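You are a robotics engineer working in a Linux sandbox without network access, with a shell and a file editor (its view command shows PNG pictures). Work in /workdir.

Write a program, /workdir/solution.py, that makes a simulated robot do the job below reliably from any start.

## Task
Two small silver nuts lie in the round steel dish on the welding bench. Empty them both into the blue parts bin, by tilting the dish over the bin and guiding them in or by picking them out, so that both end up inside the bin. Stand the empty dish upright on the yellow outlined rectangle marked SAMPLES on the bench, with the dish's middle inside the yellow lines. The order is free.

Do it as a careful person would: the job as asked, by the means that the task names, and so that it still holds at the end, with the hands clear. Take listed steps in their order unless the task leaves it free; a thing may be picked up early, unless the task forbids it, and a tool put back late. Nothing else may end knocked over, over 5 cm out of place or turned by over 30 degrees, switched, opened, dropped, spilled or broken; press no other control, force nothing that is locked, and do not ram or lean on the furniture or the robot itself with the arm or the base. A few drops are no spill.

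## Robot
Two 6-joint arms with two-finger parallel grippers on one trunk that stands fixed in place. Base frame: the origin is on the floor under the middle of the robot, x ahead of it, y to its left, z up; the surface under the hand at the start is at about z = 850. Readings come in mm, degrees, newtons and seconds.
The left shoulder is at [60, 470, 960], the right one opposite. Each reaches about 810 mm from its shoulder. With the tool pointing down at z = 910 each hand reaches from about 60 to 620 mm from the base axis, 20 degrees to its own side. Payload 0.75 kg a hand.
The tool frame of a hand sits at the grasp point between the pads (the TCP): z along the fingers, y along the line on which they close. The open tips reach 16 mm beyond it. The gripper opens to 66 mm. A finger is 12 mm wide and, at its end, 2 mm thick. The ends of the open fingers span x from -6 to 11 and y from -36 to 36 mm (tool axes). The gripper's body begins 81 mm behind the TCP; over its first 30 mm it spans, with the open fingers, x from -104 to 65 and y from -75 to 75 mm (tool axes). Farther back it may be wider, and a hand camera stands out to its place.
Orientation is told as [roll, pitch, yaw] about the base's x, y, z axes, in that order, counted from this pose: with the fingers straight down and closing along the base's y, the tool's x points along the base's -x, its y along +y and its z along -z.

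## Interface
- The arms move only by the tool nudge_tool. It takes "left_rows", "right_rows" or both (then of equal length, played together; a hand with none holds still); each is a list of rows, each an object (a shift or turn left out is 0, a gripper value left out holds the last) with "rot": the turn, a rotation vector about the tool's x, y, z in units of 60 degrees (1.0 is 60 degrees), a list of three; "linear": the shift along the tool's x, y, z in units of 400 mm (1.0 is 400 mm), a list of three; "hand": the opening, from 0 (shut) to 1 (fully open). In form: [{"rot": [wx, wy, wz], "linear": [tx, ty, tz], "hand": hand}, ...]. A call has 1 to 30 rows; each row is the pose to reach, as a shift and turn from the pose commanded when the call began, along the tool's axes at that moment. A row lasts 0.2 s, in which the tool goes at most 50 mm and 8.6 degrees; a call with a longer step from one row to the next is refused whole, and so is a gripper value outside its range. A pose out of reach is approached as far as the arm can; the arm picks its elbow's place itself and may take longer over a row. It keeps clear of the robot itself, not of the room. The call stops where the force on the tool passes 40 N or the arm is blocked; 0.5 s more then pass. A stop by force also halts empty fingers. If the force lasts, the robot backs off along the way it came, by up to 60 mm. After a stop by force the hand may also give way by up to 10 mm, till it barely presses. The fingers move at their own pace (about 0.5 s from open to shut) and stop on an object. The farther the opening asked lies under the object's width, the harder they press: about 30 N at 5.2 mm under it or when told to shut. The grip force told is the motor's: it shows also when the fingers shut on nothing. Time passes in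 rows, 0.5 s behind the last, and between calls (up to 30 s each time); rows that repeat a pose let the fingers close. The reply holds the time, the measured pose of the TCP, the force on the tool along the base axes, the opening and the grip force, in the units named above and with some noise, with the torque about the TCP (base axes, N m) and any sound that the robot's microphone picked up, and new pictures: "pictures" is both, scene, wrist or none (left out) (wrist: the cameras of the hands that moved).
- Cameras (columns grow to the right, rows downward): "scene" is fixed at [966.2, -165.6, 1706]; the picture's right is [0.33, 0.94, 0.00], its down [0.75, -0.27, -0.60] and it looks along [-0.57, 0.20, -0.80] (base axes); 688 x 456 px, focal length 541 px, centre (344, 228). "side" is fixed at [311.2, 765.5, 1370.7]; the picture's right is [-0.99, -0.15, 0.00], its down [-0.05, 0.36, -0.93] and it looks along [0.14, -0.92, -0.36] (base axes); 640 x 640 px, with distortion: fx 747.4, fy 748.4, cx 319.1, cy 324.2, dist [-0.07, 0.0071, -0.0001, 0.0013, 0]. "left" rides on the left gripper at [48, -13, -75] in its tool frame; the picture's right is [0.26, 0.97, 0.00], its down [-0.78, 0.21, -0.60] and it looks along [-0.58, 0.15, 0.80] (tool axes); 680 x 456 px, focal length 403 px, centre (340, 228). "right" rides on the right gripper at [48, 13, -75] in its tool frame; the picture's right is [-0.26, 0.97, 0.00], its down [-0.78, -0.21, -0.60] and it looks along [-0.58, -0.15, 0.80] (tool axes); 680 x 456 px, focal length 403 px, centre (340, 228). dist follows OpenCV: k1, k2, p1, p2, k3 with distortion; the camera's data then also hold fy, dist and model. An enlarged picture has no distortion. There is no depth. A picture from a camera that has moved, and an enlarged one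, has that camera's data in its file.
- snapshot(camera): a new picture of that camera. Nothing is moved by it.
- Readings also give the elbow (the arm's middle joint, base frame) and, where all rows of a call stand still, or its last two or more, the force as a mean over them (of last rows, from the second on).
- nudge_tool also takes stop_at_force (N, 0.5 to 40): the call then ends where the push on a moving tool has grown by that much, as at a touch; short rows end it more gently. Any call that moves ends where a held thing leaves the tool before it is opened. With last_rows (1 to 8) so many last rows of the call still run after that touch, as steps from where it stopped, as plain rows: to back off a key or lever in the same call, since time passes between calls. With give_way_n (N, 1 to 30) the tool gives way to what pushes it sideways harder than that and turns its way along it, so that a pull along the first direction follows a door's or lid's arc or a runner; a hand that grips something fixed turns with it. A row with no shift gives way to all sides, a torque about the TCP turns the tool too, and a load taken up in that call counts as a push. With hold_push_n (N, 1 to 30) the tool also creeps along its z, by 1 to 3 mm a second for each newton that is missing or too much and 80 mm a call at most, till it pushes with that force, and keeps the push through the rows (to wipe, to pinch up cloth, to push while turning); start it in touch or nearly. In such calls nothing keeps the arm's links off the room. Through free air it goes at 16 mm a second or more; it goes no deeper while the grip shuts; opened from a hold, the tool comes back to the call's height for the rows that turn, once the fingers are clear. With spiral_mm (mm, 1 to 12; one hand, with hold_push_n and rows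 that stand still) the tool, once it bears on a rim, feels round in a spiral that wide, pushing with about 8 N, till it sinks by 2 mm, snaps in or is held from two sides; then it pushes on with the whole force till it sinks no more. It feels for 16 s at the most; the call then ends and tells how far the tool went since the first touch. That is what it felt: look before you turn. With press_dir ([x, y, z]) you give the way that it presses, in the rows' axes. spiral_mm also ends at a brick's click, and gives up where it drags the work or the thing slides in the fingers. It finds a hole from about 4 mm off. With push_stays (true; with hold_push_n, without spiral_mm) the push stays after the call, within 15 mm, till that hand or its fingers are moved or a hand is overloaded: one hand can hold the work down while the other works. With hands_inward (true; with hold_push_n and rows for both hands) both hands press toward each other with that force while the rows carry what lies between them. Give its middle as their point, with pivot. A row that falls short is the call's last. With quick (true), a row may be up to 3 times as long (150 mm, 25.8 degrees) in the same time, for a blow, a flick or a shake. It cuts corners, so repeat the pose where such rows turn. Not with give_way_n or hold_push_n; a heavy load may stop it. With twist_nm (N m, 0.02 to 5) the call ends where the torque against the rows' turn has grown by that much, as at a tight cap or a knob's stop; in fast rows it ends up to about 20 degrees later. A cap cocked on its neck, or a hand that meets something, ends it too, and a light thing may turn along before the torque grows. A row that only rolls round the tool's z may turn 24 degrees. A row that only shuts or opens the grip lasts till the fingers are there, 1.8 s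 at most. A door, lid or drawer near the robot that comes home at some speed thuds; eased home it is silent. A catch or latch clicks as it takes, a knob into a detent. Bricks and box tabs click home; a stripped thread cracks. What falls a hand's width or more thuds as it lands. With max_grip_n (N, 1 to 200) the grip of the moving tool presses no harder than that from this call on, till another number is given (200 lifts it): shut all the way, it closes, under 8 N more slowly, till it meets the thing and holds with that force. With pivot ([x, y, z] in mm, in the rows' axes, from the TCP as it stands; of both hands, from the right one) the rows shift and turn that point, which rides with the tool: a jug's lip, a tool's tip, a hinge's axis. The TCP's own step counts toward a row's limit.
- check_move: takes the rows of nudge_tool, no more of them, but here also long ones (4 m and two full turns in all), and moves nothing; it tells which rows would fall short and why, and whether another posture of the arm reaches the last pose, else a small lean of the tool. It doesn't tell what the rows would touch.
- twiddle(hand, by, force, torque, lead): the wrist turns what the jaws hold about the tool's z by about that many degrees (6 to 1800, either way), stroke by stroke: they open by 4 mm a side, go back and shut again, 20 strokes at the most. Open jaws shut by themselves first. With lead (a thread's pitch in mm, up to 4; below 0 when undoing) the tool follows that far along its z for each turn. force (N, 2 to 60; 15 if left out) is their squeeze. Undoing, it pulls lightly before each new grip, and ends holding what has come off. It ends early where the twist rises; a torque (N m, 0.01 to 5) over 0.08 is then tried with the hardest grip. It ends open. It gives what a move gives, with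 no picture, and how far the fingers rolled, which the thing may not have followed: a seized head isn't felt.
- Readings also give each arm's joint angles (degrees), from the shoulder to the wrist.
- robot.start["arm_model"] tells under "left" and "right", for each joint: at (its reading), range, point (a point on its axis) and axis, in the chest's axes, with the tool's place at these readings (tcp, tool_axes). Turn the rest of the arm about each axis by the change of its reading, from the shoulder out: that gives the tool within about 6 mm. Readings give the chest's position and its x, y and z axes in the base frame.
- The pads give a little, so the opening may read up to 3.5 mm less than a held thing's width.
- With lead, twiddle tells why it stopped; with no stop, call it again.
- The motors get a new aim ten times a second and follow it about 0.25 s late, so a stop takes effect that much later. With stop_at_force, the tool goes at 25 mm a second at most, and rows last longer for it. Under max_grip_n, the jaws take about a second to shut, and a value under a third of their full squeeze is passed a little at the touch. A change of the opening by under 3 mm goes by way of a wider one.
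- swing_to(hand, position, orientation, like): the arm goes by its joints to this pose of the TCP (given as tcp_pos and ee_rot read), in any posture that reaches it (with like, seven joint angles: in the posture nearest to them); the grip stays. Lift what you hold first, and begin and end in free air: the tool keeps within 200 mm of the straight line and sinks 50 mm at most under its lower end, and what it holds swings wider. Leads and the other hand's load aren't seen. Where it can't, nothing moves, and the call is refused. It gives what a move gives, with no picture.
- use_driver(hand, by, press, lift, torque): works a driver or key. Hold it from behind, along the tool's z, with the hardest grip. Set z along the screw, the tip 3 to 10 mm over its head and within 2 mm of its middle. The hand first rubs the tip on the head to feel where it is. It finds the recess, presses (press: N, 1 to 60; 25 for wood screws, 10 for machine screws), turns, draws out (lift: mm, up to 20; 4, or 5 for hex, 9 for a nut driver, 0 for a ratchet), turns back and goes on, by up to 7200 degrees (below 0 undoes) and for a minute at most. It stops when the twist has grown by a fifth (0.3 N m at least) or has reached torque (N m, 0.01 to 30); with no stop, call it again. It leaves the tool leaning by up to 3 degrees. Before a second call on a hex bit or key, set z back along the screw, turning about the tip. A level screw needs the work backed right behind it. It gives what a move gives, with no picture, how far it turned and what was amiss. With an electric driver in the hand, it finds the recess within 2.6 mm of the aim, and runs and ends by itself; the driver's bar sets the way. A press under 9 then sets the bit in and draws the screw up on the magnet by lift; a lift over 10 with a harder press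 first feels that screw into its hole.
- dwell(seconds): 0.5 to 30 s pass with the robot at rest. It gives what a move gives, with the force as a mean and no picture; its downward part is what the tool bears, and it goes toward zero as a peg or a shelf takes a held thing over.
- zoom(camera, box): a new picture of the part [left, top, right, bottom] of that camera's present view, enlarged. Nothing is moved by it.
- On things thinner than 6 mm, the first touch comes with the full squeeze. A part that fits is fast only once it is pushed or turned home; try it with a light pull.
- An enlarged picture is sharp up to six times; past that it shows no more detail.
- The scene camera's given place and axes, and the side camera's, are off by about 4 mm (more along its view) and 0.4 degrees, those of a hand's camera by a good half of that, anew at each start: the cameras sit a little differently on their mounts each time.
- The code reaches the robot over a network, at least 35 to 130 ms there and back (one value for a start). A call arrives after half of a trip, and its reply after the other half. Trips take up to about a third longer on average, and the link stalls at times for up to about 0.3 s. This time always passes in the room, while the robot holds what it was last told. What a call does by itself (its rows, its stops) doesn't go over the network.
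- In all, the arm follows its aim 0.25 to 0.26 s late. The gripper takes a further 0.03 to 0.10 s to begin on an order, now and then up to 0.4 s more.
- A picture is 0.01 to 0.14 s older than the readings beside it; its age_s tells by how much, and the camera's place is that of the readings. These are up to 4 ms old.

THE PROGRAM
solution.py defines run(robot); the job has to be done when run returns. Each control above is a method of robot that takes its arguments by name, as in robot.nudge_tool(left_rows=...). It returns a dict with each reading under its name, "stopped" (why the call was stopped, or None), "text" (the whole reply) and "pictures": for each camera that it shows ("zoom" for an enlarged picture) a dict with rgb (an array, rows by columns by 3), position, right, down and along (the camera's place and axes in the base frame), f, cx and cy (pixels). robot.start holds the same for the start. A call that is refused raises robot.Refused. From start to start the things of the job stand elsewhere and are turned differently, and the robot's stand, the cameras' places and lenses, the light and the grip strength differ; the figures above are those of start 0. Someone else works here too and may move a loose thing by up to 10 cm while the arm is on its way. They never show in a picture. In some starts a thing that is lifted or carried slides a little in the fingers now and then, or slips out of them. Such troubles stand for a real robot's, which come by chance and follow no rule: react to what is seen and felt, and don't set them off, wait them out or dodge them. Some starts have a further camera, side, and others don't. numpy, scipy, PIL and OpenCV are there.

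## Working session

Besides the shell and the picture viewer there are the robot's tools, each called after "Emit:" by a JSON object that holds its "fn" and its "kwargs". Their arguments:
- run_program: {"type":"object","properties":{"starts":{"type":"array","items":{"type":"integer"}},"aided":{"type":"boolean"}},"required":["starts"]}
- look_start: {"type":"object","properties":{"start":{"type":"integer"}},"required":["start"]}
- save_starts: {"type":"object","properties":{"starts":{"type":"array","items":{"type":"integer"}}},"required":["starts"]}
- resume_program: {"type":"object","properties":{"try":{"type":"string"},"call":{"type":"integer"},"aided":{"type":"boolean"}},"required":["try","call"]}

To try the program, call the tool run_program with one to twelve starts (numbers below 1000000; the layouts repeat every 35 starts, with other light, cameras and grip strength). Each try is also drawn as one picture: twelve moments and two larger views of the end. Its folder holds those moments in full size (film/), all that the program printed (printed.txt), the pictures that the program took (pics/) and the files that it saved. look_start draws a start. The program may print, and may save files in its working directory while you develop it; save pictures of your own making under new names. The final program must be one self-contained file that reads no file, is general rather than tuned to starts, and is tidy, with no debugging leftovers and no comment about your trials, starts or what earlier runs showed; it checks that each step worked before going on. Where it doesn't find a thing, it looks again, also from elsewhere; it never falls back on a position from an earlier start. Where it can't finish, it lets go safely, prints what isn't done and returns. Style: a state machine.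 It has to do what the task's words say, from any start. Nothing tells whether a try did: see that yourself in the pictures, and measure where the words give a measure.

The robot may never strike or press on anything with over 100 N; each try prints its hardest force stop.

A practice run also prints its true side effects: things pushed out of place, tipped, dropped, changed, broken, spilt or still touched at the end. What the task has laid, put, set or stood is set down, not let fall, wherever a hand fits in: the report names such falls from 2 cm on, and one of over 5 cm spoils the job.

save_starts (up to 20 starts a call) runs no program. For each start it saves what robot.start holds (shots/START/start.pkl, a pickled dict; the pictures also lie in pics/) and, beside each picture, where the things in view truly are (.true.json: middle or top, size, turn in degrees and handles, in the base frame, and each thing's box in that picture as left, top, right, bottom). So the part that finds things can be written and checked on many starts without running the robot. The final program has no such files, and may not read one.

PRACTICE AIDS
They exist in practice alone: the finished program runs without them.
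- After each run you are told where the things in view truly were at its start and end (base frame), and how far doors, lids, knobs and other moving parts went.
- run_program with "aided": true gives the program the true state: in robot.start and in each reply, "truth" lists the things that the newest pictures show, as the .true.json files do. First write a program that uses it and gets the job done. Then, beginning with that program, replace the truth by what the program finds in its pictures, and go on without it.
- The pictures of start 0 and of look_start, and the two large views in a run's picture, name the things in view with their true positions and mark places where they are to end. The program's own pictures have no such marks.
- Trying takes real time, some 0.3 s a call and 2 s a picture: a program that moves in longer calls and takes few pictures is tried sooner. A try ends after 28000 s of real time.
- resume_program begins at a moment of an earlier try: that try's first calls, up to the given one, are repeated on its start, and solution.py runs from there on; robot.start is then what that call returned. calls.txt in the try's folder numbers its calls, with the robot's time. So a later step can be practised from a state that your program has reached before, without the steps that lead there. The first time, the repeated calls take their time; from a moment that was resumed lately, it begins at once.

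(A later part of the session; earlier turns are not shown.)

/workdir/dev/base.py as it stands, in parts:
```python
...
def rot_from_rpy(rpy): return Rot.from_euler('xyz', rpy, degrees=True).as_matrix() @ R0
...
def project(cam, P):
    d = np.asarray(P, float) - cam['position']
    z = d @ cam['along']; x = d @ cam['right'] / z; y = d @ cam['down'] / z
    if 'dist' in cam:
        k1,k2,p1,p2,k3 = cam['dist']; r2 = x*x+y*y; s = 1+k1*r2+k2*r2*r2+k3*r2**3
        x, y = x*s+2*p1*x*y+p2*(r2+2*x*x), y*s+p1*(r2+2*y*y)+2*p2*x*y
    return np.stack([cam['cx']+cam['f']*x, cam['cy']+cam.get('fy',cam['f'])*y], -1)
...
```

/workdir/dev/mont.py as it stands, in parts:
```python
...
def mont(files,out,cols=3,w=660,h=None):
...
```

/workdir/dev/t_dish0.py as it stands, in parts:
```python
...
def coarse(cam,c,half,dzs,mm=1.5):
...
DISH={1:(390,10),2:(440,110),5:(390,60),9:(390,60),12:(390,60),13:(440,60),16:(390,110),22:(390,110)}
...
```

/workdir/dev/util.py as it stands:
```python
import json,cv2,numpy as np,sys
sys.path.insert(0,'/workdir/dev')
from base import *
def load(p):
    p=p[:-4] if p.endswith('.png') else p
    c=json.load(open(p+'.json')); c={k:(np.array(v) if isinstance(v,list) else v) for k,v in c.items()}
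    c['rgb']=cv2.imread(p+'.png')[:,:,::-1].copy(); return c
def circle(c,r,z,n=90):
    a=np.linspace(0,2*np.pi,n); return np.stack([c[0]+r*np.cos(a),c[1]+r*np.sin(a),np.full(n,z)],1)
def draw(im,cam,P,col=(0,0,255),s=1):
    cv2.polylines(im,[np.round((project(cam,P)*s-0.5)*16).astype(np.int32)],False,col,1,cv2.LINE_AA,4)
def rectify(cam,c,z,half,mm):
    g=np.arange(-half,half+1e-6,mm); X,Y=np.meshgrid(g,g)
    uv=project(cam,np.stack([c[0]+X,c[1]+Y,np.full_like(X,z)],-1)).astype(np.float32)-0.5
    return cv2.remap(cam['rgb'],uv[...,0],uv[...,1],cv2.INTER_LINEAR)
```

View /workdir/pics/m.png

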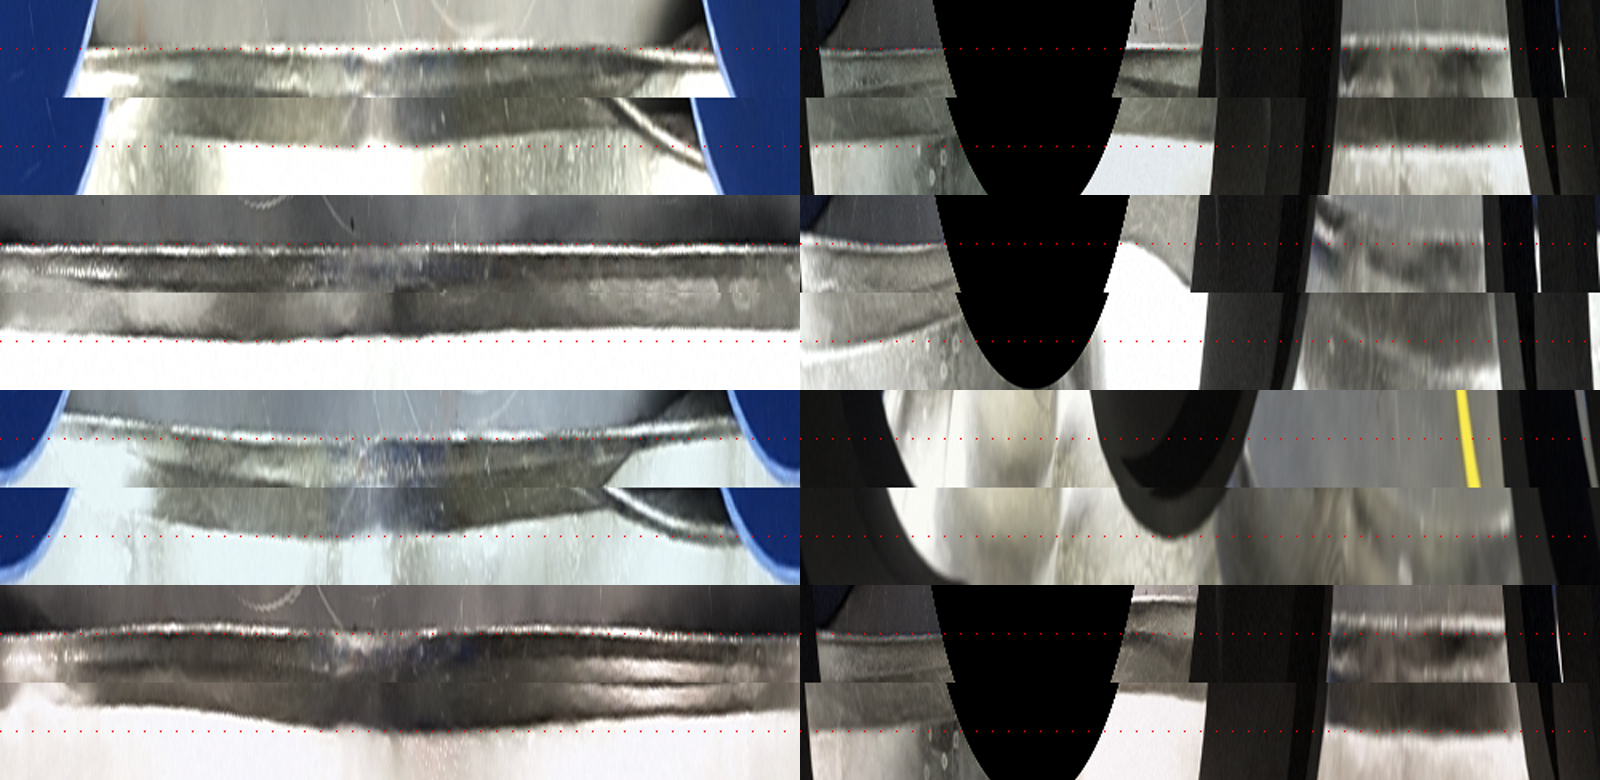

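```bash
cd /workdir; cat > dev/t_dims.py <<'E'
import sys; sys.path.insert(0,'dev')
from t_dish0 import *
# joint look at radial profiles: fit floor circle and rim separately in near-top scene views, with no tilt
out=[]
for s in (9,22,1,16,2,12,13,5):
    log=pickle.load(open(f'runs/004_start{s}/log.pkl','rb')); cam=log[1]['cam']
    b=coarse(cam,DISH[s],120,[0])
    g=cam['rgb'].mean(2).astype(np.float32); a=np.linspace(0,2*np.pi,360,endpoint=False)
    res=[]
    for r0,z,kind in((74,891,'ridge'),(63,864,'edge')):
        c=np.array([b[1],b[2],r0],float)
        for it in range(3):
            d=np.arange(-3,3.01,.1)
            P=np.stack([c[0]+(c[2]+d[None])*np.cos(a)[:,None],c[1]+(c[2]+d[None])*np.sin(a)[:,None],np.full((360,len(d)),z)],-1)
            uv=project(cam,P)-.5; pr=map_coordinates(g,[uv[...,1],uv[...,0]],order=1)
            from scipy.ndimage import gaussian_filter
            e=-gaussian_filter(pr,(2,5),order=(0,2 if kind=='ridge' else 1),mode='nearest'); k=e.argmax(1); w=e.max(1); w=np.clip(w/np.percentile(w,70),0,1)
            if kind=='edge':
                v=cam['position']-P[:,30]; w*=((v[:,0]*np.cos(a)+v[:,1]*np.sin(a))/v[:,2]<0.25)
            T=P[np.arange(360),k,:2]
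            c=least_squares(lambda c:w*(np.linalg.norm(T-c[:2],axis=1)-c[2]),c,loss='cauchy',f_scale=.3).x
        res.append(c)
    v=np.r_[res[0][:2],891]-cam['position']; print(s,np.round(res[0],1),np.round(res[1],1),'diff',np.round(res[1][:2]-res[0][:2],1),'slope',np.round(v[:2]/-v[2],2))
    for y in (-25,20):
        out.append(rectify(cam,res[0][:2]+[0,y],872,20,0.2)[:,:,::-1].copy())
        for af in (17,7.2): cv2.polylines(out[-1],[np.round((100+np.c_[np.sin(np.arange(6)*np.pi/3),np.cos(np.arange(6)*np.pi/3)]*af/np.sqrt(3)*5)*16).astype(np.int32)],True,(0,0,255),1,cv2.LINE_AA,4)
mont(out,'pics/m.png',8,200)
E
python3 dev/t_dims.py
```

```text
9 [396.9  62.5  74.2] [397.3  62.3  62.9] diff [ 0.4 -0.2] slope [-0.06  0.13]
22 [389.4 112.1  75. ] [389.9 111.8  63.5] diff [ 0.5 -0.3] slope [-0.12  0.19]
1 [388.7   9.5  74.4] [389.1  10.8  62.8] diff [0.4 1.3] slope [-0.17 -0.69]
16 [396.4 108.6  74.2] [397.9 109.5  63. ] diff [1.5 0.9] slope [-0.38 -0.36]
2 [436.4 106.2  74.9] [437.2 105.9  63.3] diff [ 0.8 -0.3] slope [-0.63  0.2 ]
12 [382.3  64.   75.3] [383.3  63.6  63.7] diff [ 1.  -0.4] slope [-0.56  0.3 ]
13 [434.9  65.3  74.7] [435.7  65.1  63.1] diff [ 0.9 -0.2] slope [-0.75  0.48]
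5 [391.   58.9  74.5] [392.4  59.   62.8] diff [1.4 0.1] slope [-0.92  0.03]
```

View /workdir/pics/m.png

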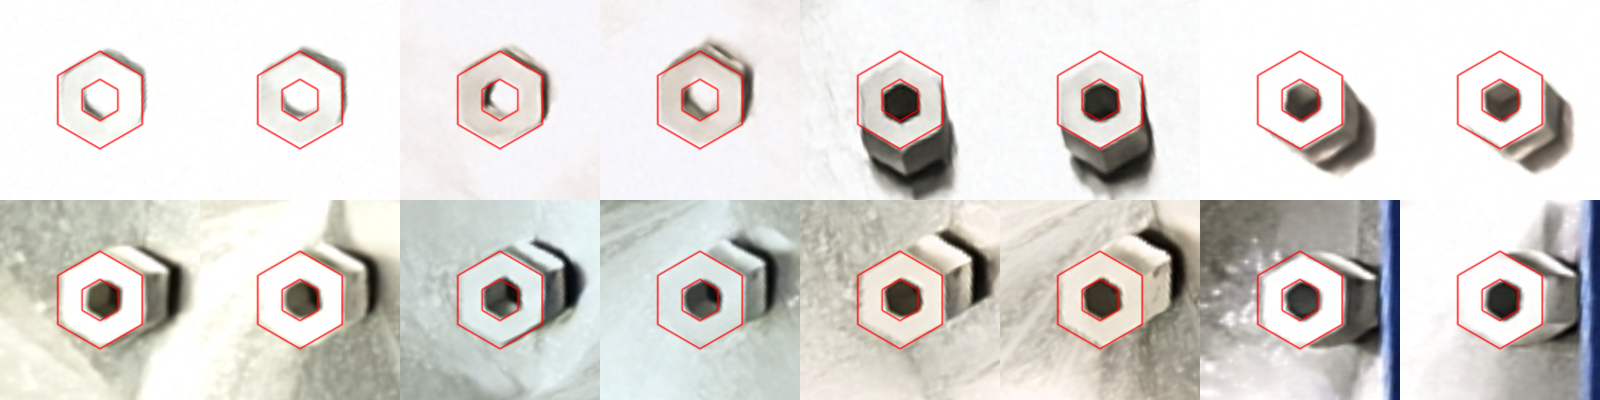

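```bash
cd /workdir; cat > dev/t_tips.py <<'E'
import sys; sys.path.insert(0,'dev')
from util import *; from mont import mont
out=[]
for side in ('left','right'):
  for s in (0,3,7):
    d=pickle.load(open(f'shots/{s}/start.pkl','rb')); cam=d['pictures'][side]
    p=np.array(d[side+'_tcp_pos']); R=rot_from_rpy(d[side+'_ee_rot'])
    print(side,s,np.round(R.T@(cam['position']-p),1),np.round(R.T@cam['along'],3),cam['f'],cam['rgb'].shape)
    for sg in(-1,1):
        Q=np.array([[-3,33*sg,16],[7,33*sg,16],[7,35*sg,16]])@R.T+p; uv=project(cam,Q); c=np.round(uv[1]).astype(int)
        im=cv2.resize(cam['rgb'][c[1]-40:c[1]+60,c[0]-50:c[0]+50,::-1],None,fx=3,fy=3,interpolation=cv2.INTER_CUBIC)
        im=(255*(im/255.)**0.6).astype(np.uint8)
        for q in uv: cv2.circle(im,tuple(np.round((q-c+[50,40])*3).astype(int)),3,(0,0,255),-1)
        out.append(im)
mont(out,'pics/m.png',6,300)
E
python3 dev/t_tips.py; python3 -c "
import pickle
print({(pickle.load(open(f'/workdir/shots/{s}/start.pkl','rb'))['pictures']['left']['f']) for s in range(40)})"
```

```text
left 0 [ 47.3 -12.4 -76.1] [-0.577  0.154  0.802] 403.0 (456, 680, 3)
left 3 [ 47.8 -12.8 -75.9] [-0.576  0.151  0.803] 403.0 (456, 680, 3)
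left 7 [ 47.4 -12.9 -75.6] [-0.577  0.153  0.802] 403.0 (456, 680, 3)
right 0 [ 47.7  13.  -73.7] [-0.577 -0.152  0.802] 403.0 (456, 680, 3)
right 3 [ 47.5  12.2 -74. ] [-0.576 -0.154  0.803] 403.0 (456, 680, 3)
right 7 [ 47.6  12.3 -74.3] [-0.577 -0.153  0.802] 403.0 (456, 680, 3)
{403.0}
```

View /workdir/pics/m.png

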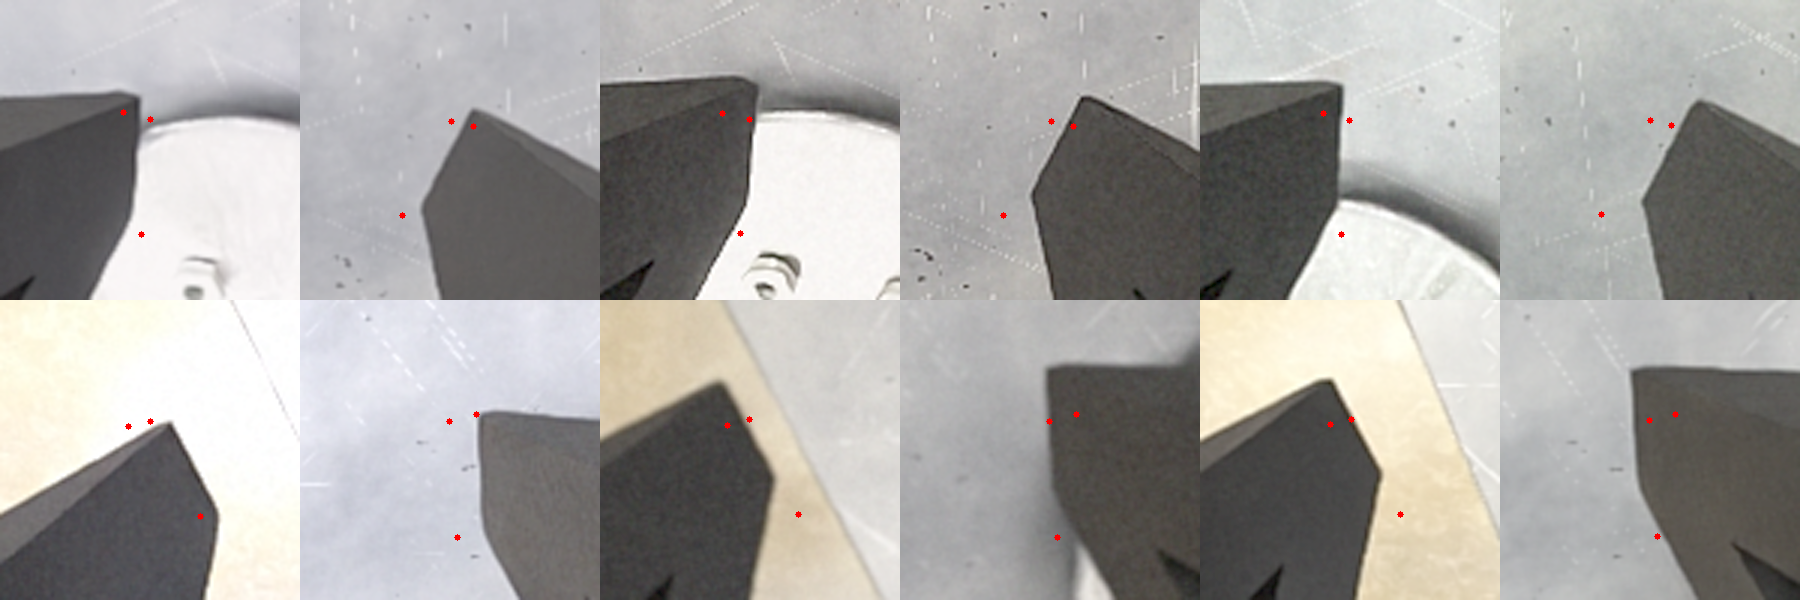

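```bash
cd /workdir; cat > dev/p1_core.py <<'E'
import copy
from dataclasses import dataclass

import cv2
import numpy as np
from scipy.ndimage import gaussian_filter1d, map_coordinates, maximum_filter
from scipy.optimize import least_squares, minimize
from scipy.signal import fftconvolve
from scipy.spatial.transform import Rotation

# The things of the job: lengths in mm, heights above the bench.
BENCH_Z = 850.0
BENCH_MIDDLE, BENCH_HALF = np.array([520.0, 40.0]), 460.0
DISH_RIM_R, DISH_RIM_H = 74.6, 41.3
DISH_FLOOR_R, DISH_FLOOR_H = 63.1, 14.0
NUT_COUNT, NUT_FLATS, NUT_HOLE, NUT_H = 2, 17.0, 6.8, 8.0
BIN_TOP, BIN_FOOT = np.array([72.0, 116.0]), np.array([68.0, 110.0])  # half width, half length
BIN_H, BIN_FRONT_H, BIN_FLOOR_H = 125.0, 68.0, 3.0
MARK_HALF = np.array([82.0, 55.0])  # to the middle of the yellow lines

UP = np.array([0.0, 0.0, 1.0])


def turn_by(degrees):
    """The rotation matrix of a rotation vector given in degrees."""
    return Rotation.from_rotvec(np.asarray(degrees, float), degrees=True).as_matrix()


def heading(degrees):
    a = np.radians(degrees)
    return np.stack([np.cos(a), np.sin(a)], -1)


def unit(v):
    return v / (np.linalg.norm(v, axis=-1, keepdims=True) + 1e-9)


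def at_height(xy, z):
    xy = np.asarray(xy, float)[..., :2]
    return np.concatenate([xy, np.broadcast_to(z, xy.shape[:-1])[..., None]], -1)


def along_segments(starts, ends, count):
    """Points spread along straight segments, and the segments' directions there."""
    starts, ends = np.asarray(starts, float), np.asarray(ends, float)
    share = np.linspace(0.12, 0.88, count)[None, :, None]
    points = starts[:, None] + share * (ends - starts)[:, None]
    return points.reshape(-1, 3), np.repeat(unit(ends - starts), count, 0)


class View:
    """A picture with its camera."""

    def __init__(self, picture):
        self.rgb = np.asarray(picture["rgb"])
        self.grey = self.rgb.mean(2, dtype=np.float32)
        self.position = np.array(picture["position"], float)
        self.axes = np.array([picture[k] for k in ("right", "down", "along")], float)
        self.focal = np.array([picture["f"], picture.get("fy", picture["f"])], float)
        self.centre = np.array([picture["cx"], picture["cy"]], float) - 0.5
        self.radial = np.array(picture.get("dist", [0.0, 0.0]), float)[:2]
        self.size = np.array(self.grey.shape[::-1])

    def project(self, points):
        local = (np.asarray(points, float) - self.position) @ self.axes.T
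        xy = local[..., :2] / np.maximum(local[..., 2:], 1e-3)
        r2 = np.minimum((xy * xy).sum(-1, keepdims=True), 1.0)
        return self.centre + self.focal * xy * (1 + self.radial[0] * r2 + self.radial[1] * r2 * r2)

    def shows(self, points, border=2):
        uv = self.project(points)
        return ((uv >= border) & (uv <= self.size - 1 - border)).all(-1)

    def pixels_per_mm(self, points):
        return self.focal[0] / np.maximum((np.asarray(points) - self.position) @ self.axes[2], 1.0)

    def from_above(self, image, middle, z, half, step):
        """The image redrawn as a square map of the plane at height z, and the map's x, y."""
        steps = np.arange(-half, half + step / 2, step)
        xy = np.stack(np.meshgrid(steps, steps), -1) + np.asarray(middle)[:2]
        uv = self.project(at_height(xy, z)).astype(np.float32)
        shrink = step * self.pixels_per_mm(at_height(middle, z))
        if shrink > 1.3:
            image = cv2.GaussianBlur(image, (0, 0), min(0.4 * shrink, 4.0))
        return cv2.remap(image, uv[..., 0], uv[..., 1], cv2.INTER_LINEAR, borderValue=np.nan), xy

    def shifted(self, shift, turn=(0, 0, 0), about=(0, 0, 0)):
        """The same picture with its camera turned about a point and then shifted."""
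        other, rotation = copy.copy(self), turn_by(turn)
        other.position = rotation @ (self.position - about) + about + shift
        other.axes = self.axes @ rotation.T
        return other


def edge_directions(image, faint=2.0):
    """Each pixel's edge as a complex number: twice the edge's angle, length from 0 to 1."""
    smooth = cv2.GaussianBlur(image, (0, 0), 1.0)
    slope = np.nan_to_num(cv2.Sobel(smooth, cv2.CV_32F, 1, 0) + 1j * cv2.Sobel(smooth, cv2.CV_32F, 0, 1)) / 8
    return slope * slope / (abs(slope) ** 2 + faint ** 2)


def outline_match(edges, points, directions, step, blur=0.8):
    """For every place on a map: how well the edges round it follow a flat outline, up to 1."""
    cells = points[:, :2] / step
    half = int(abs(cells).max() + 4)
    wanted = np.conj((directions[:, 1] - 1j * directions[:, 0]) ** 2) / len(points)
    kernel = np.zeros((2 * half + 1, 2 * half + 1), np.complex64)
    index = np.rint(half - cells).astype(int)
    np.add.at(kernel, (index[:, 1], index[:, 0]), wanted)
    return cv2.GaussianBlur(fftconvolve(edges, kernel, "same").real, (0, 0), blur)


def fit_edges(view, image, outline, guess, spread, reaches, faint=3.0):
    """Fits the numbers of a model so that its outline lies on the image's edges.

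    outline(numbers) gives points, their directions and their kinds: 1 for a step in
    brightness, 2 for a thin bright line, 0 for a hidden point. spread tells how far each
    number may be from the guess, reaches how far (mm) to search in each round. Returns the
    numbers and the share of the points in view that found their edge.
    """
    guess = np.array(guess, float)
    numbers, share = guess.copy(), 0.0
    for reach in reaches:
        points, directions, kinds = outline(numbers)
        uv, scale = view.project(points), view.pixels_per_mm(points)
        along = unit(view.project(points + 0.1 * directions) - uv)
        across = along[:, ::-1] * [1, -1]
        seen = (kinds > 0) & view.shows(points, 5)
        if seen.sum() < 8:
            return numbers, 0.0
        pixels = np.median(scale[seen])
        search = max(reach * pixels, 2.0)
        offsets = np.arange(-int(2 * search) - 8, int(2 * search) + 9) / 2
        probes = uv[:, None, None] + offsets[:, None, None] * across[:, None, None]
        probes = probes + np.arange(-2, 3)[:, None] * along[:, None, None]
        profile = map_coordinates(image, [probes[..., 1], probes[..., 0]], order=1, mode="nearest")
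        width = np.clip(0.9 * pixels, 2.0, 4.0)
        step = 2 * abs(gaussian_filter1d(profile.mean(2), 2.0, axis=1, order=1))
        line = -2 * width * gaussian_filter1d(profile.mean(2), width, axis=1, order=2)
        askew = abs(np.gradient(gaussian_filter1d(profile, 2.0, axis=1), axis=2).mean(2))
        strength = np.maximum(np.where(kinds[:, None] == 2, line, step) - 2 * askew, 0)
        peaks = (strength == maximum_filter(strength, (1, 5))) & (abs(offsets) <= search)
        best = (np.sqrt(strength) * peaks * np.exp(-0.5 * (offsets / search) ** 2)).argmax(1)
        weight = seen * np.minimum((strength * peaks)[np.arange(len(best)), best] / faint, 1)
        found = uv + offsets[best, None] * across

        def misses(x):
            return ((view.project(outline(x)[0]) - found) * across).sum(1)

        tolerance = max(search / 5, 0.7)
        numbers = least_squares(
            lambda x: np.r_[weight * misses(x) / tolerance, 0.7 * (x - guess) / spread],
            numbers, loss="cauchy", max_nfev=12).x
        share = ((abs(misses(numbers)) < max(1.2, 0.5 * pixels)) & (weight > 0.5)).sum() / seen.sum()
    return numbers, share
E
cat > dev/t_tips.py <<'E'
import sys; sys.path.insert(0,'dev')
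from util import load,rot_from_rpy,pickle; from p1_core import *
def toolview(d,side):
    v=View(d['pictures'][side]); p=np.array(d[side+'_tcp_pos']); R=rot_from_rpy(d[side+'_ee_rot'])
    v.position=R.T@(v.position-p); v.axes=v.axes@R; return v
def model(m,op,sh):
    x0,x1,dy,ua,ub,la,lb,uy=m; A=[];B=[]
    for sg in(-1,1):
        y=op/2+dy; f=np.array([1,sg,1])
        A+=[f*[x0,y,16],f*[x1,y+uy,16],f*[x0,y,16]]; B+=[f*[x1,y,16],f*[x1+ua,y+uy+ub,2],f*[x0-la,y+lb,2]]
    P,D=along_segments(A,B,10); return P-sh,D,np.ones(len(P))
V=[]
for s in range(40):
    d=pickle.load(open(f'shots/{s}/start.pkl','rb'))
    for side in('left','right'): V.append(toolview(d,side))
m=np.array([-1.5,8.5,.7,5,4,5,0,1.]); 
for it in range(3):
    S=[];M=[];Q=[]
    for v in V:
        g=np.log(v.grey+20)*60
        sh,q=fit_edges(v,g,lambda x:model(m,66,x),[0,0,0],np.array([3,3,3]),(6,4,2,1))
        x,q2=fit_edges(v,g,lambda x:model(x[3:],66,x[:3]),np.r_[sh,m],np.r_[3,3,3,np.ones(8)],(1.5,1,.7))
        S.append(sh if it==2 else x[:3]);M.append(x[3:]);Q.append((q,q2))
    S=np.array(S); m=np.median(M,0); print(np.round(m,2),np.round(np.std(M,0),2),'shift',S.mean(0).round(2),S.std(0).round(2),S[::2].mean(0).round(1),S[1::2].mean(0).round(1),np.mean(Q,0),np.min(Q,0))
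E
time python3 dev/t_tips.py
```

```text
[-1.52  8.55  0.66  3.42  4.17  4.84  1.27  1.75] [0.3  0.92 0.03 0.84 0.24 0.57 0.31 4.39] shift [ 1.07 -0.2  -2.11] [2.32 1.43 2.78] [ 1.7 -0.5 -1.9] [ 0.4  0.1 -2.3] [0.66854167 0.89083333] [0.45       0.33333333]
[-1.39  8.4   0.64  3.24  4.62  4.87  1.29  3.11] [0.24 0.29 0.01 0.14 0.42 0.44 0.26 1.97] shift [ 1.28 -0.17 -2.21] [2.27 1.51 2.81] [ 1.8 -0.5 -1.8] [ 0.7  0.1 -2.6] [0.99666667 0.99583333] [0.96666667 0.95      ]
[-1.35  8.37  0.63  3.17  4.86  4.91  1.33  3.29] [0.22 0.26 0.02 0.14 0.41 0.42 0.25 1.79] shift [ 1.23 -0.17 -2.18] [2.23 1.51 2.81] [ 1.8 -0.5 -1.8] [ 0.6  0.1 -2.5] [0.99375    0.99479167] [0.83333333 0.9       ]
real	0m17.135s
user	0m16.695s
sys	0m0.469s
```

```bash
cd /workdir; sed -i 's/m=np.array(\[-1.5,8.5,.7,5,4,5,0,1.\]); /m=np.array([-1.8,7.8,0,3.5,4.6,4.9,1.3,2.]); /; s/np.r_\[3,3,3,np.ones(8)\]/np.r_[3,3,3,.01,1,.01,1,1,1,1,.01]/; s/range(3):/range(2):/' dev/t_tips.py; python3 dev/t_tips.py
cat > dev/p2_find.py <<'E'


# ---------------------------------------------------------------- seeing the dish and the nuts

def dish_outline(view, centre, tilt=(0, 0)):
    """The rim and the floor's edge of a dish whose floor has its middle at centre."""
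    out = at_height(heading(np.arange(0, 360, 3)), 0)
    rotation = turn_by([*tilt, 0])
    rim = (out * DISH_RIM_R + UP * (DISH_RIM_H - DISH_FLOOR_H)) @ rotation.T + centre
    floor = (out * DISH_FLOOR_R) @ rotation.T + centre
    sight = view.position - floor
    open_to_view = (sight * out).sum(1) < 0.3 * sight[:, 2]
    round_about = np.cross(UP, out) @ rotation.T
    return (np.vstack([rim, floor]), np.vstack([round_about, round_about]),
            np.r_[np.full(len(rim), 2), open_to_view.astype(int)])


def steel_only(view):
    """The grey picture without the black robot and the blue bin."""
    dark = view.grey < 0.36 * np.percentile(view.grey, 75)
    other = cv2.morphologyEx((dark | blue_mask(view)).astype(np.uint8), cv2.MORPH_OPEN, np.ones((21, 21)))
    return np.where(cv2.dilate(other, np.ones((5, 5))) > 0, np.float32(np.nan), view.grey)


def spot_dish(view, middle, half, lifts=(0,)):
    """The best match of the dish's two circles: its score and the middle of the floor."""
    step, best, image = 1.5, (0.0, None), steel_only(view)
    out = at_height(heading(np.arange(0, 360, 1.5)), 0)
    for lift in lifts:
        match = 0
        for radius, height in ((DISH_RIM_R, DISH_RIM_H), (DISH_FLOOR_R, DISH_FLOOR_H)):
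            plan, xy = view.from_above(image, middle, BENCH_Z + height + lift, half + 85, step)
            match = match + outline_match(edge_directions(plan), out * radius, np.cross(UP, out), step, 1.2) / 2
        match[abs(xy - middle[:2]).max(-1) > half] = 0
        cell = np.unravel_index(match.argmax(), match.shape)
        if match[cell] > best[0]:
            best = (match[cell], at_height(xy[cell], BENCH_Z + DISH_FLOOR_H + lift))
    return best


def fit_dish(view, centre, lift_spread, tilt_spread, reaches=(4, 3, 2, 1.2)):
    """The middle of the dish's floor, its tilt, and the share of its edges that were found."""
    spread = np.array([20, 20, lift_spread, tilt_spread, tilt_spread])
    numbers, share = fit_edges(view, view.grey, lambda x: dish_outline(view, x[:3], x[3:]),
                               [*centre, 0, 0], spread, reaches, faint=2.0)
    return numbers[:3], numbers[3:], share


@dataclass
class Nut:
    top: np.ndarray  # the middle of its upper face
    turn: float  # the heading that one of its flats faces
    score: float


def nut_outline(turn, to_camera, count=8):
    """The edges of a flat-lying nut that show from that side, about the middle of its top."""
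    corners = at_height(heading(turn + 30 + 60 * np.arange(7)), 0) / np.sqrt(3)
    outer, hole, down = corners * NUT_FLATS, corners * NUT_HOLE, -NUT_H * UP
    near = heading(turn + 60 + 60 * np.arange(6)) @ to_camera[:2] > 0.15 * to_camera[2]
    starts = np.vstack([outer[:-1], hole[:-1], outer[:-1] + down])
    ends = np.vstack([outer[1:], hole[1:], outer[1:] + down])
    points, directions = along_segments(starts, ends, count)
    return points, directions, np.repeat(np.r_[np.ones(12, int), near], count)


def spot_nuts(view, middle, half, top_z, image=None):
    """Places that look like a flat-lying nut, the best first."""
    step = 0.4
    image = steel_only(view) if image is None else image
    plan, xy = view.from_above(image, middle, top_z, half + 16, step)
    edges = edge_directions(plan, 1.5)
    to_camera = view.position - at_height(middle, top_z)
    turns, matches = np.arange(0, 60, 10), []
    for turn in turns:
        points, directions, kinds = nut_outline(turn, to_camera, 16)
        flat = points - points[:, 2:] * to_camera / to_camera[2]
        matches.append(outline_match(edges, flat[kinds > 0], directions[kinds > 0], step, 1.0))
    match = np.max(matches, 0) * (np.linalg.norm(xy - middle[:2], axis=-1) <= half)
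    nuts = []
    while len(nuts) < 5 and match.max() > 0.05:
        cell = np.unravel_index(match.argmax(), match.shape)
        nuts.append(Nut(at_height(xy[cell], top_z), float(turns[np.argmax([m[cell] for m in matches])]), match[cell]))
        match[np.linalg.norm(xy - xy[cell], axis=-1) < NUT_FLATS - 2] = 0
    return nuts


def fit_nut(view, nut, lift_spread):
    """The nut placed exactly on its edges, and the share of them that were found."""
    to_camera = view.position - nut.top

    def outline(x):
        points, directions, kinds = nut_outline(x[3], to_camera)
        return points + x[:3], directions, kinds

    numbers, share = fit_edges(view, view.grey, outline, [*nut.top, nut.turn],
                               np.array([5, 5, lift_spread, 10]), (1.0, 0.6), faint=2.0)
    return Nut(numbers[:3], numbers[3], nut.score), share


def blue_mask(view):
    red, green, blue = cv2.GaussianBlur(view.rgb, (0, 0), 1.0).astype(np.float32).transpose(2, 0, 1)
    return (blue - red > 0.33 * blue + 6) & (blue - green > 0.15 * blue)
E
cat > dev/t_nuts.py <<'E'
import sys,pickle,time; sys.path.insert(0,'dev')
exec(open('dev/p1_core.py').read()+open('dev/p2_find.py').read())
np.set_printoptions(precision=1,suppress=True,linewidth=200)
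DISH={1:(390,10),2:(440,110),5:(390,60),9:(390,60),12:(390,60),13:(440,60),16:(390,110),22:(390,110)}
for s in map(int,sys.argv[1:]):
    log=pickle.load(open(f'runs/004_start{s}/log.pkl','rb'))
    for k in (1,2,3,4,5,6,7):
        t=time.time(); v=View(log[k]['cam']); D=np.array(DISH[s],float)
        sc,c=spot_dish(v,D,30,[0] if k==1 else range(-12,13,4))
        c,tilt,sh=fit_dish(v,c,3 if k==1 else 10,.3 if k==1 else 3)
        v2=v.shifted(0,[-tilt[0],-tilt[1],0],c)
        N=spot_nuts(v2,c,55,c[2]+8); F=[fit_nut(v2,n,3) for n in N[:2]]
        F.sort(key=lambda f:f[0].top[1])
        print(s,log[k]['tag'][4:].ljust(9),'%.2f %.2f'%(sc,sh),c-[*D,864],tilt,' '.join('%.2f'%n.score for n in N[:4]),*['%s %.0f %.2f'%(n.top-c-[0,-25 if n.top[1]<c[1] else 20,8],(n.turn+30)%60-30,q) for n,q in F])
E
time python3 dev/t_nuts.py 1 2 9 12 22
```

```text
[-1.8   8.04 -0.    2.91  5.8   4.84  1.29  2.  ] [0.   0.12 0.   0.86 2.91 0.43 0.24 0.  ] shift [-0.19 -0.16 -0.43] [2.18 1.46 2.77] [ 0.4 -0.2 -0.1] [-0.8 -0.1 -0.8] [0.99625    0.99645833] [0.93333333 0.96666667]
[-1.8   8.06 -0.    2.75  6.28  4.87  1.28  2.  ] [0.   0.11 0.   0.76 2.59 0.42 0.23 0.  ] shift [-0.17 -0.16 -0.43] [2.18 1.45 2.76] [ 0.4 -0.2 -0. ] [-0.7 -0.1 -0.8] [0.99479167 0.99625   ] [0.95 0.95]
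1 e_dish    0.53 0.99 [-1.4 -1.2 -2. ] [ 0.4 -0.1] 0.78 0.73 0.17 0.16 [-0.1 -1.9 -2.3] 3 0.79 [ -4.  -15.1 -23.2] -1 0.81
1 -90_1010  0.38 0.48 [-12.5  -1.6   0.4] [0.9 1.9] 0.81 0.61 0.23 0.23 [ 1.3  0.8 -2.2] 1 0.94 [2.7 4.9 6.8] 1 0.63
1 -90_950   0.22 0.38 [-9.2 -2.2 -3.2] [ 0.4 -0. ] 0.83 0.58 0.31 0.31 [3.8 3.7 2.1] 1 0.82 [5.5 4.  0.1] 2 0.57
1 -90_912   0.19 0.25 [-9.  -9.2 -5.4] [ 4.2 -1. ] 0.78 0.44 0.35 0.29 [ 7.8 12.5  6. ] 4 0.73 [ 8.6 14.5  4.3] 1 0.71
1 -150_1000 0.46 0.93 [-11.2   4.3   3.1] [-0.1  4. ] 0.56 0.53 0.23 0.14 [-0.3  1.2  2.5] -2 0.54 [ 0.7 -0.5 -5.5] -2 0.62
1 -150_945  0.31 0.73 [-8.8  5.8  2.3] [1.  3.7] 0.55 0.45 0.27 0.27 [-0.4  1.5  2.4] -3 0.53 [ 0.9  0.4 -5.4] -3 0.56
1 -150_912  0.22 0.38 [-4.2  5.4  2.7] [-1.3  5.9] 0.71 0.66 0.34 0.25 [-1.4 -1.2 -3. ] -0 0.57 [1.1 0.1 0.5] 2 0.62
2 e_dish    0.57 0.79 [-0.6 -4.8  4.3] [ 0.  -0.6] 0.85 0.74 0.29 0.28 [-10.    2.8 -16.4] 1 0.94 [-1.5  0.7 -2.6] -1 0.79
2 -90_1010  0.47 0.87 [ 1.8 -0.5 -2.6] [ 1.4 -1.3] 0.65 0.60 0.18 0.18 [-1.3  0.8  2. ] -1 0.79 [0.7 1.  4.2] -7 0.67
2 -90_950   0.31 0.56 [ 1.4 -1.4 -2.6] [ 1.3 -1.6] 0.72 0.59 0.32 0.24 [-1.3  1.   2.6] -4 0.86 [ 1.4 -2.  -5.8] -2 0.71
2 -90_912   0.25 0.43 [ 0.6 -2.1 -2.5] [ 0.6 -1.3] 0.64 0.61 0.29 0.29 [-1.3 -1.6 -2.5] -6 0.82 [ 1.1 -1.5 -4.4] -4 0.70
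2 -150_1000 0.46 0.92 [ 1.7 -0.5 -2.2] [ 2.  -2.1] 0.58 0.54 0.12 0.12 [-0.6  0.9  1.7] 1 0.52 [2.5 1.4 5.6] -8 0.62
2 -150_945  0.26 0.53 [ 2.  -2.4 -1.4] [ 3.1 -2.6] 0.62 0.23 0.20 0.20 [-1.2  0.2 -0.9] -3 0.60 [-53.6  12.6 -10. ] -14 0.20
2 -150_912  0.19 0.50 [4.4 6.2 2.9] [-7.6 -4.5] 0.60 0.32 0.27 0.27 [-2.2 -7.8 -4.2] -3 0.64 [32.  -5.   0.6] -8 0.46
9 e_dish    0.83 0.99 [ 7.   2.9 -4.3] [-0.2 -0.6] 0.59 0.50 0.14 0.14 [ 1.7 -2.5 14.3] -0 0.66 [ 1.7 -3.5 16.8] 0 0.71
9 -90_1010  0.40 0.79 [ 8.1  6.8 -6.3] [ 3.5 -1.6] 0.76 0.68 0.28 0.26 [-0.7 -2.4 -4.5] -5 0.91 [ 1.5 -2.6 -8.8] -3 0.75
9 -90_950   0.21 0.60 [ 7.1  3.8 -6. ] [ 3.1 -1.5] 0.75 0.71 0.27 0.27 [-0.6 -4.2 -7.3] -4 0.90 [ 1.4 -1.8 -5.8] -4 0.75
9 -90_912   0.23 0.52 [ 5.7  1.8 -6. ] [ 2.4 -1.6] 0.79 0.67 0.29 0.27 [-1.1 -3.4 -5.1] -2 0.93 [ 1.3 -1.1 -2.3] -3 0.77
9 -150_1000 0.43 0.97 [ 5.4  4.8 -5.3] [ 4.1 -3. ] 0.59 0.53 0.13 0.12 [-0.1  1.   1.7] -1 0.66 [2.1 0.8 1.7] -4 0.49
9 -150_945  0.27 0.53 [ 5.8  1.7 -3.5] [ 5.  -3.1] 0.58 0.18 0.16 0.16 [-1.6 -0.5 -3.2] -4 0.53 [-47.3  10.3  -1.3] 4 0.17
9 -150_912  0.18 0.53 [8.  8.8 1.2] [-5.7 -5. ] 0.58 0.22 0.22 0.20 [ 23.3 -20.2   4.8] -8 0.15 [-2.4 -7.6 -4.5] -3 0.65
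12 e_dish    0.54 0.81 [-3.4  1.6  7.2] [-0.   0.1] 0.77 0.63 0.25 0.24 [-15.5   7.5 -28.5] 0 0.88 [-0.   0.3 -0.2] -0 0.80
12 -90_1010  0.39 0.79 [-6.5 10.3 -0. ] [1.7 2.4] 0.80 0.64 0.30 0.25 [ 0.6 -3.5 -7.3] -1 0.94 [ 0.5 -2.6 -9.8] 0 0.71
12 -90_950   0.22 0.52 [-3.7 10.1 -0. ] [1.9 2.2] 0.79 0.73 0.29 0.29 [ 0.7 -2.9 -5.2] -0 0.90 [-0.3  0.1 -0.7] 2 0.75
12 -90_912   0.19 0.38 [ 0.7  7.1 -0.1] [3.3 6.5] 0.69 0.61 0.37 0.35 [-2.3  0.4 -2.4] -2 0.82 [-2.6  1.8 -2.5] 0 0.70
12 -150_1000 0.46 0.92 [-4.9 12.1  0.9] [2.  1.7] 0.56 0.47 0.13 0.12 [0.4 0.7 0.9] 1 0.57 [-0.1  0.  -2.5] 2 0.38
12 -150_945  0.25 0.47 [-1.6 11.7  2.3] [2.1 0.5] 0.56 0.28 0.22 0.22 [-0.  -0.2 -1.1] -2 0.60 [-42.5   7.2  -6.5] -12 0.18
12 -150_912  0.18 0.50 [ 2.5 17.6  6. ] [-5.7 -1.1] 0.44 0.25 0.24 0.23 [ 28.3 -12.8  -0.4] -29 0.31 [-1.  -5.7 -4.5] 0 0.57
22 e_dish    0.84 0.95 [0.5 0.7 6.4] [-0.2 -0.6] 0.66 0.59 0.19 0.18 [ 3.6 -4.1 23.4] -1 0.69 [-0.2 -1.1  1. ] -2 0.65
22 -90_1010  0.51 0.89 [4.4 0.6 4.5] [ 0.9 -1.6] 0.58 0.53 0.19 0.17 [0.6 0.7 1.6] 2 0.67 [-0.4 -0.5 -1.4] 3 0.52
22 -90_950   0.28 0.56 [ 2.5 -0.   4.2] [ 0.8 -1.3] 0.77 0.75 0.42 0.26 [ 0.5 -0.1  0.4] 2 0.88 [-0.2 -1.1 -2.8] 1 0.78
22 -90_912   0.23 0.39 [ 1.4 -0.7  4.6] [ 0.  -1.3] 0.72 0.69 0.33 0.25 [ 0.6 -0.8 -1.3] 2 0.80 [ 0.  -1.  -2.4] 2 0.74
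22 -150_1000 0.46 0.93 [ 5.  -1.1  4.4] [ 1.3 -2. ] 0.61 0.47 0.13 0.12 [0.8 0.1 0. ] 2 0.62 [-0.4  0.1 -0.6] 1 0.43
22 -150_945  0.25 0.49 [ 2.6 -3.2  3.6] [ 2.8 -2. ] 0.65 0.23 0.20 0.18 [ 0.1  0.6 -0.7] 0 0.62 [-1.1  0.8 -6.4] -2 0.77
22 -150_912  0.19 0.51 [5.1 5.9 8.5] [-8.2 -3.3] 0.57 0.41 0.32 0.25 [-2.3 -7.8 -6.6] 5 0.68 [32.  -2.4 -0.1] -6 0.48
real	0m9.757s
user	0m9.714s
sys	0m0.312s
```

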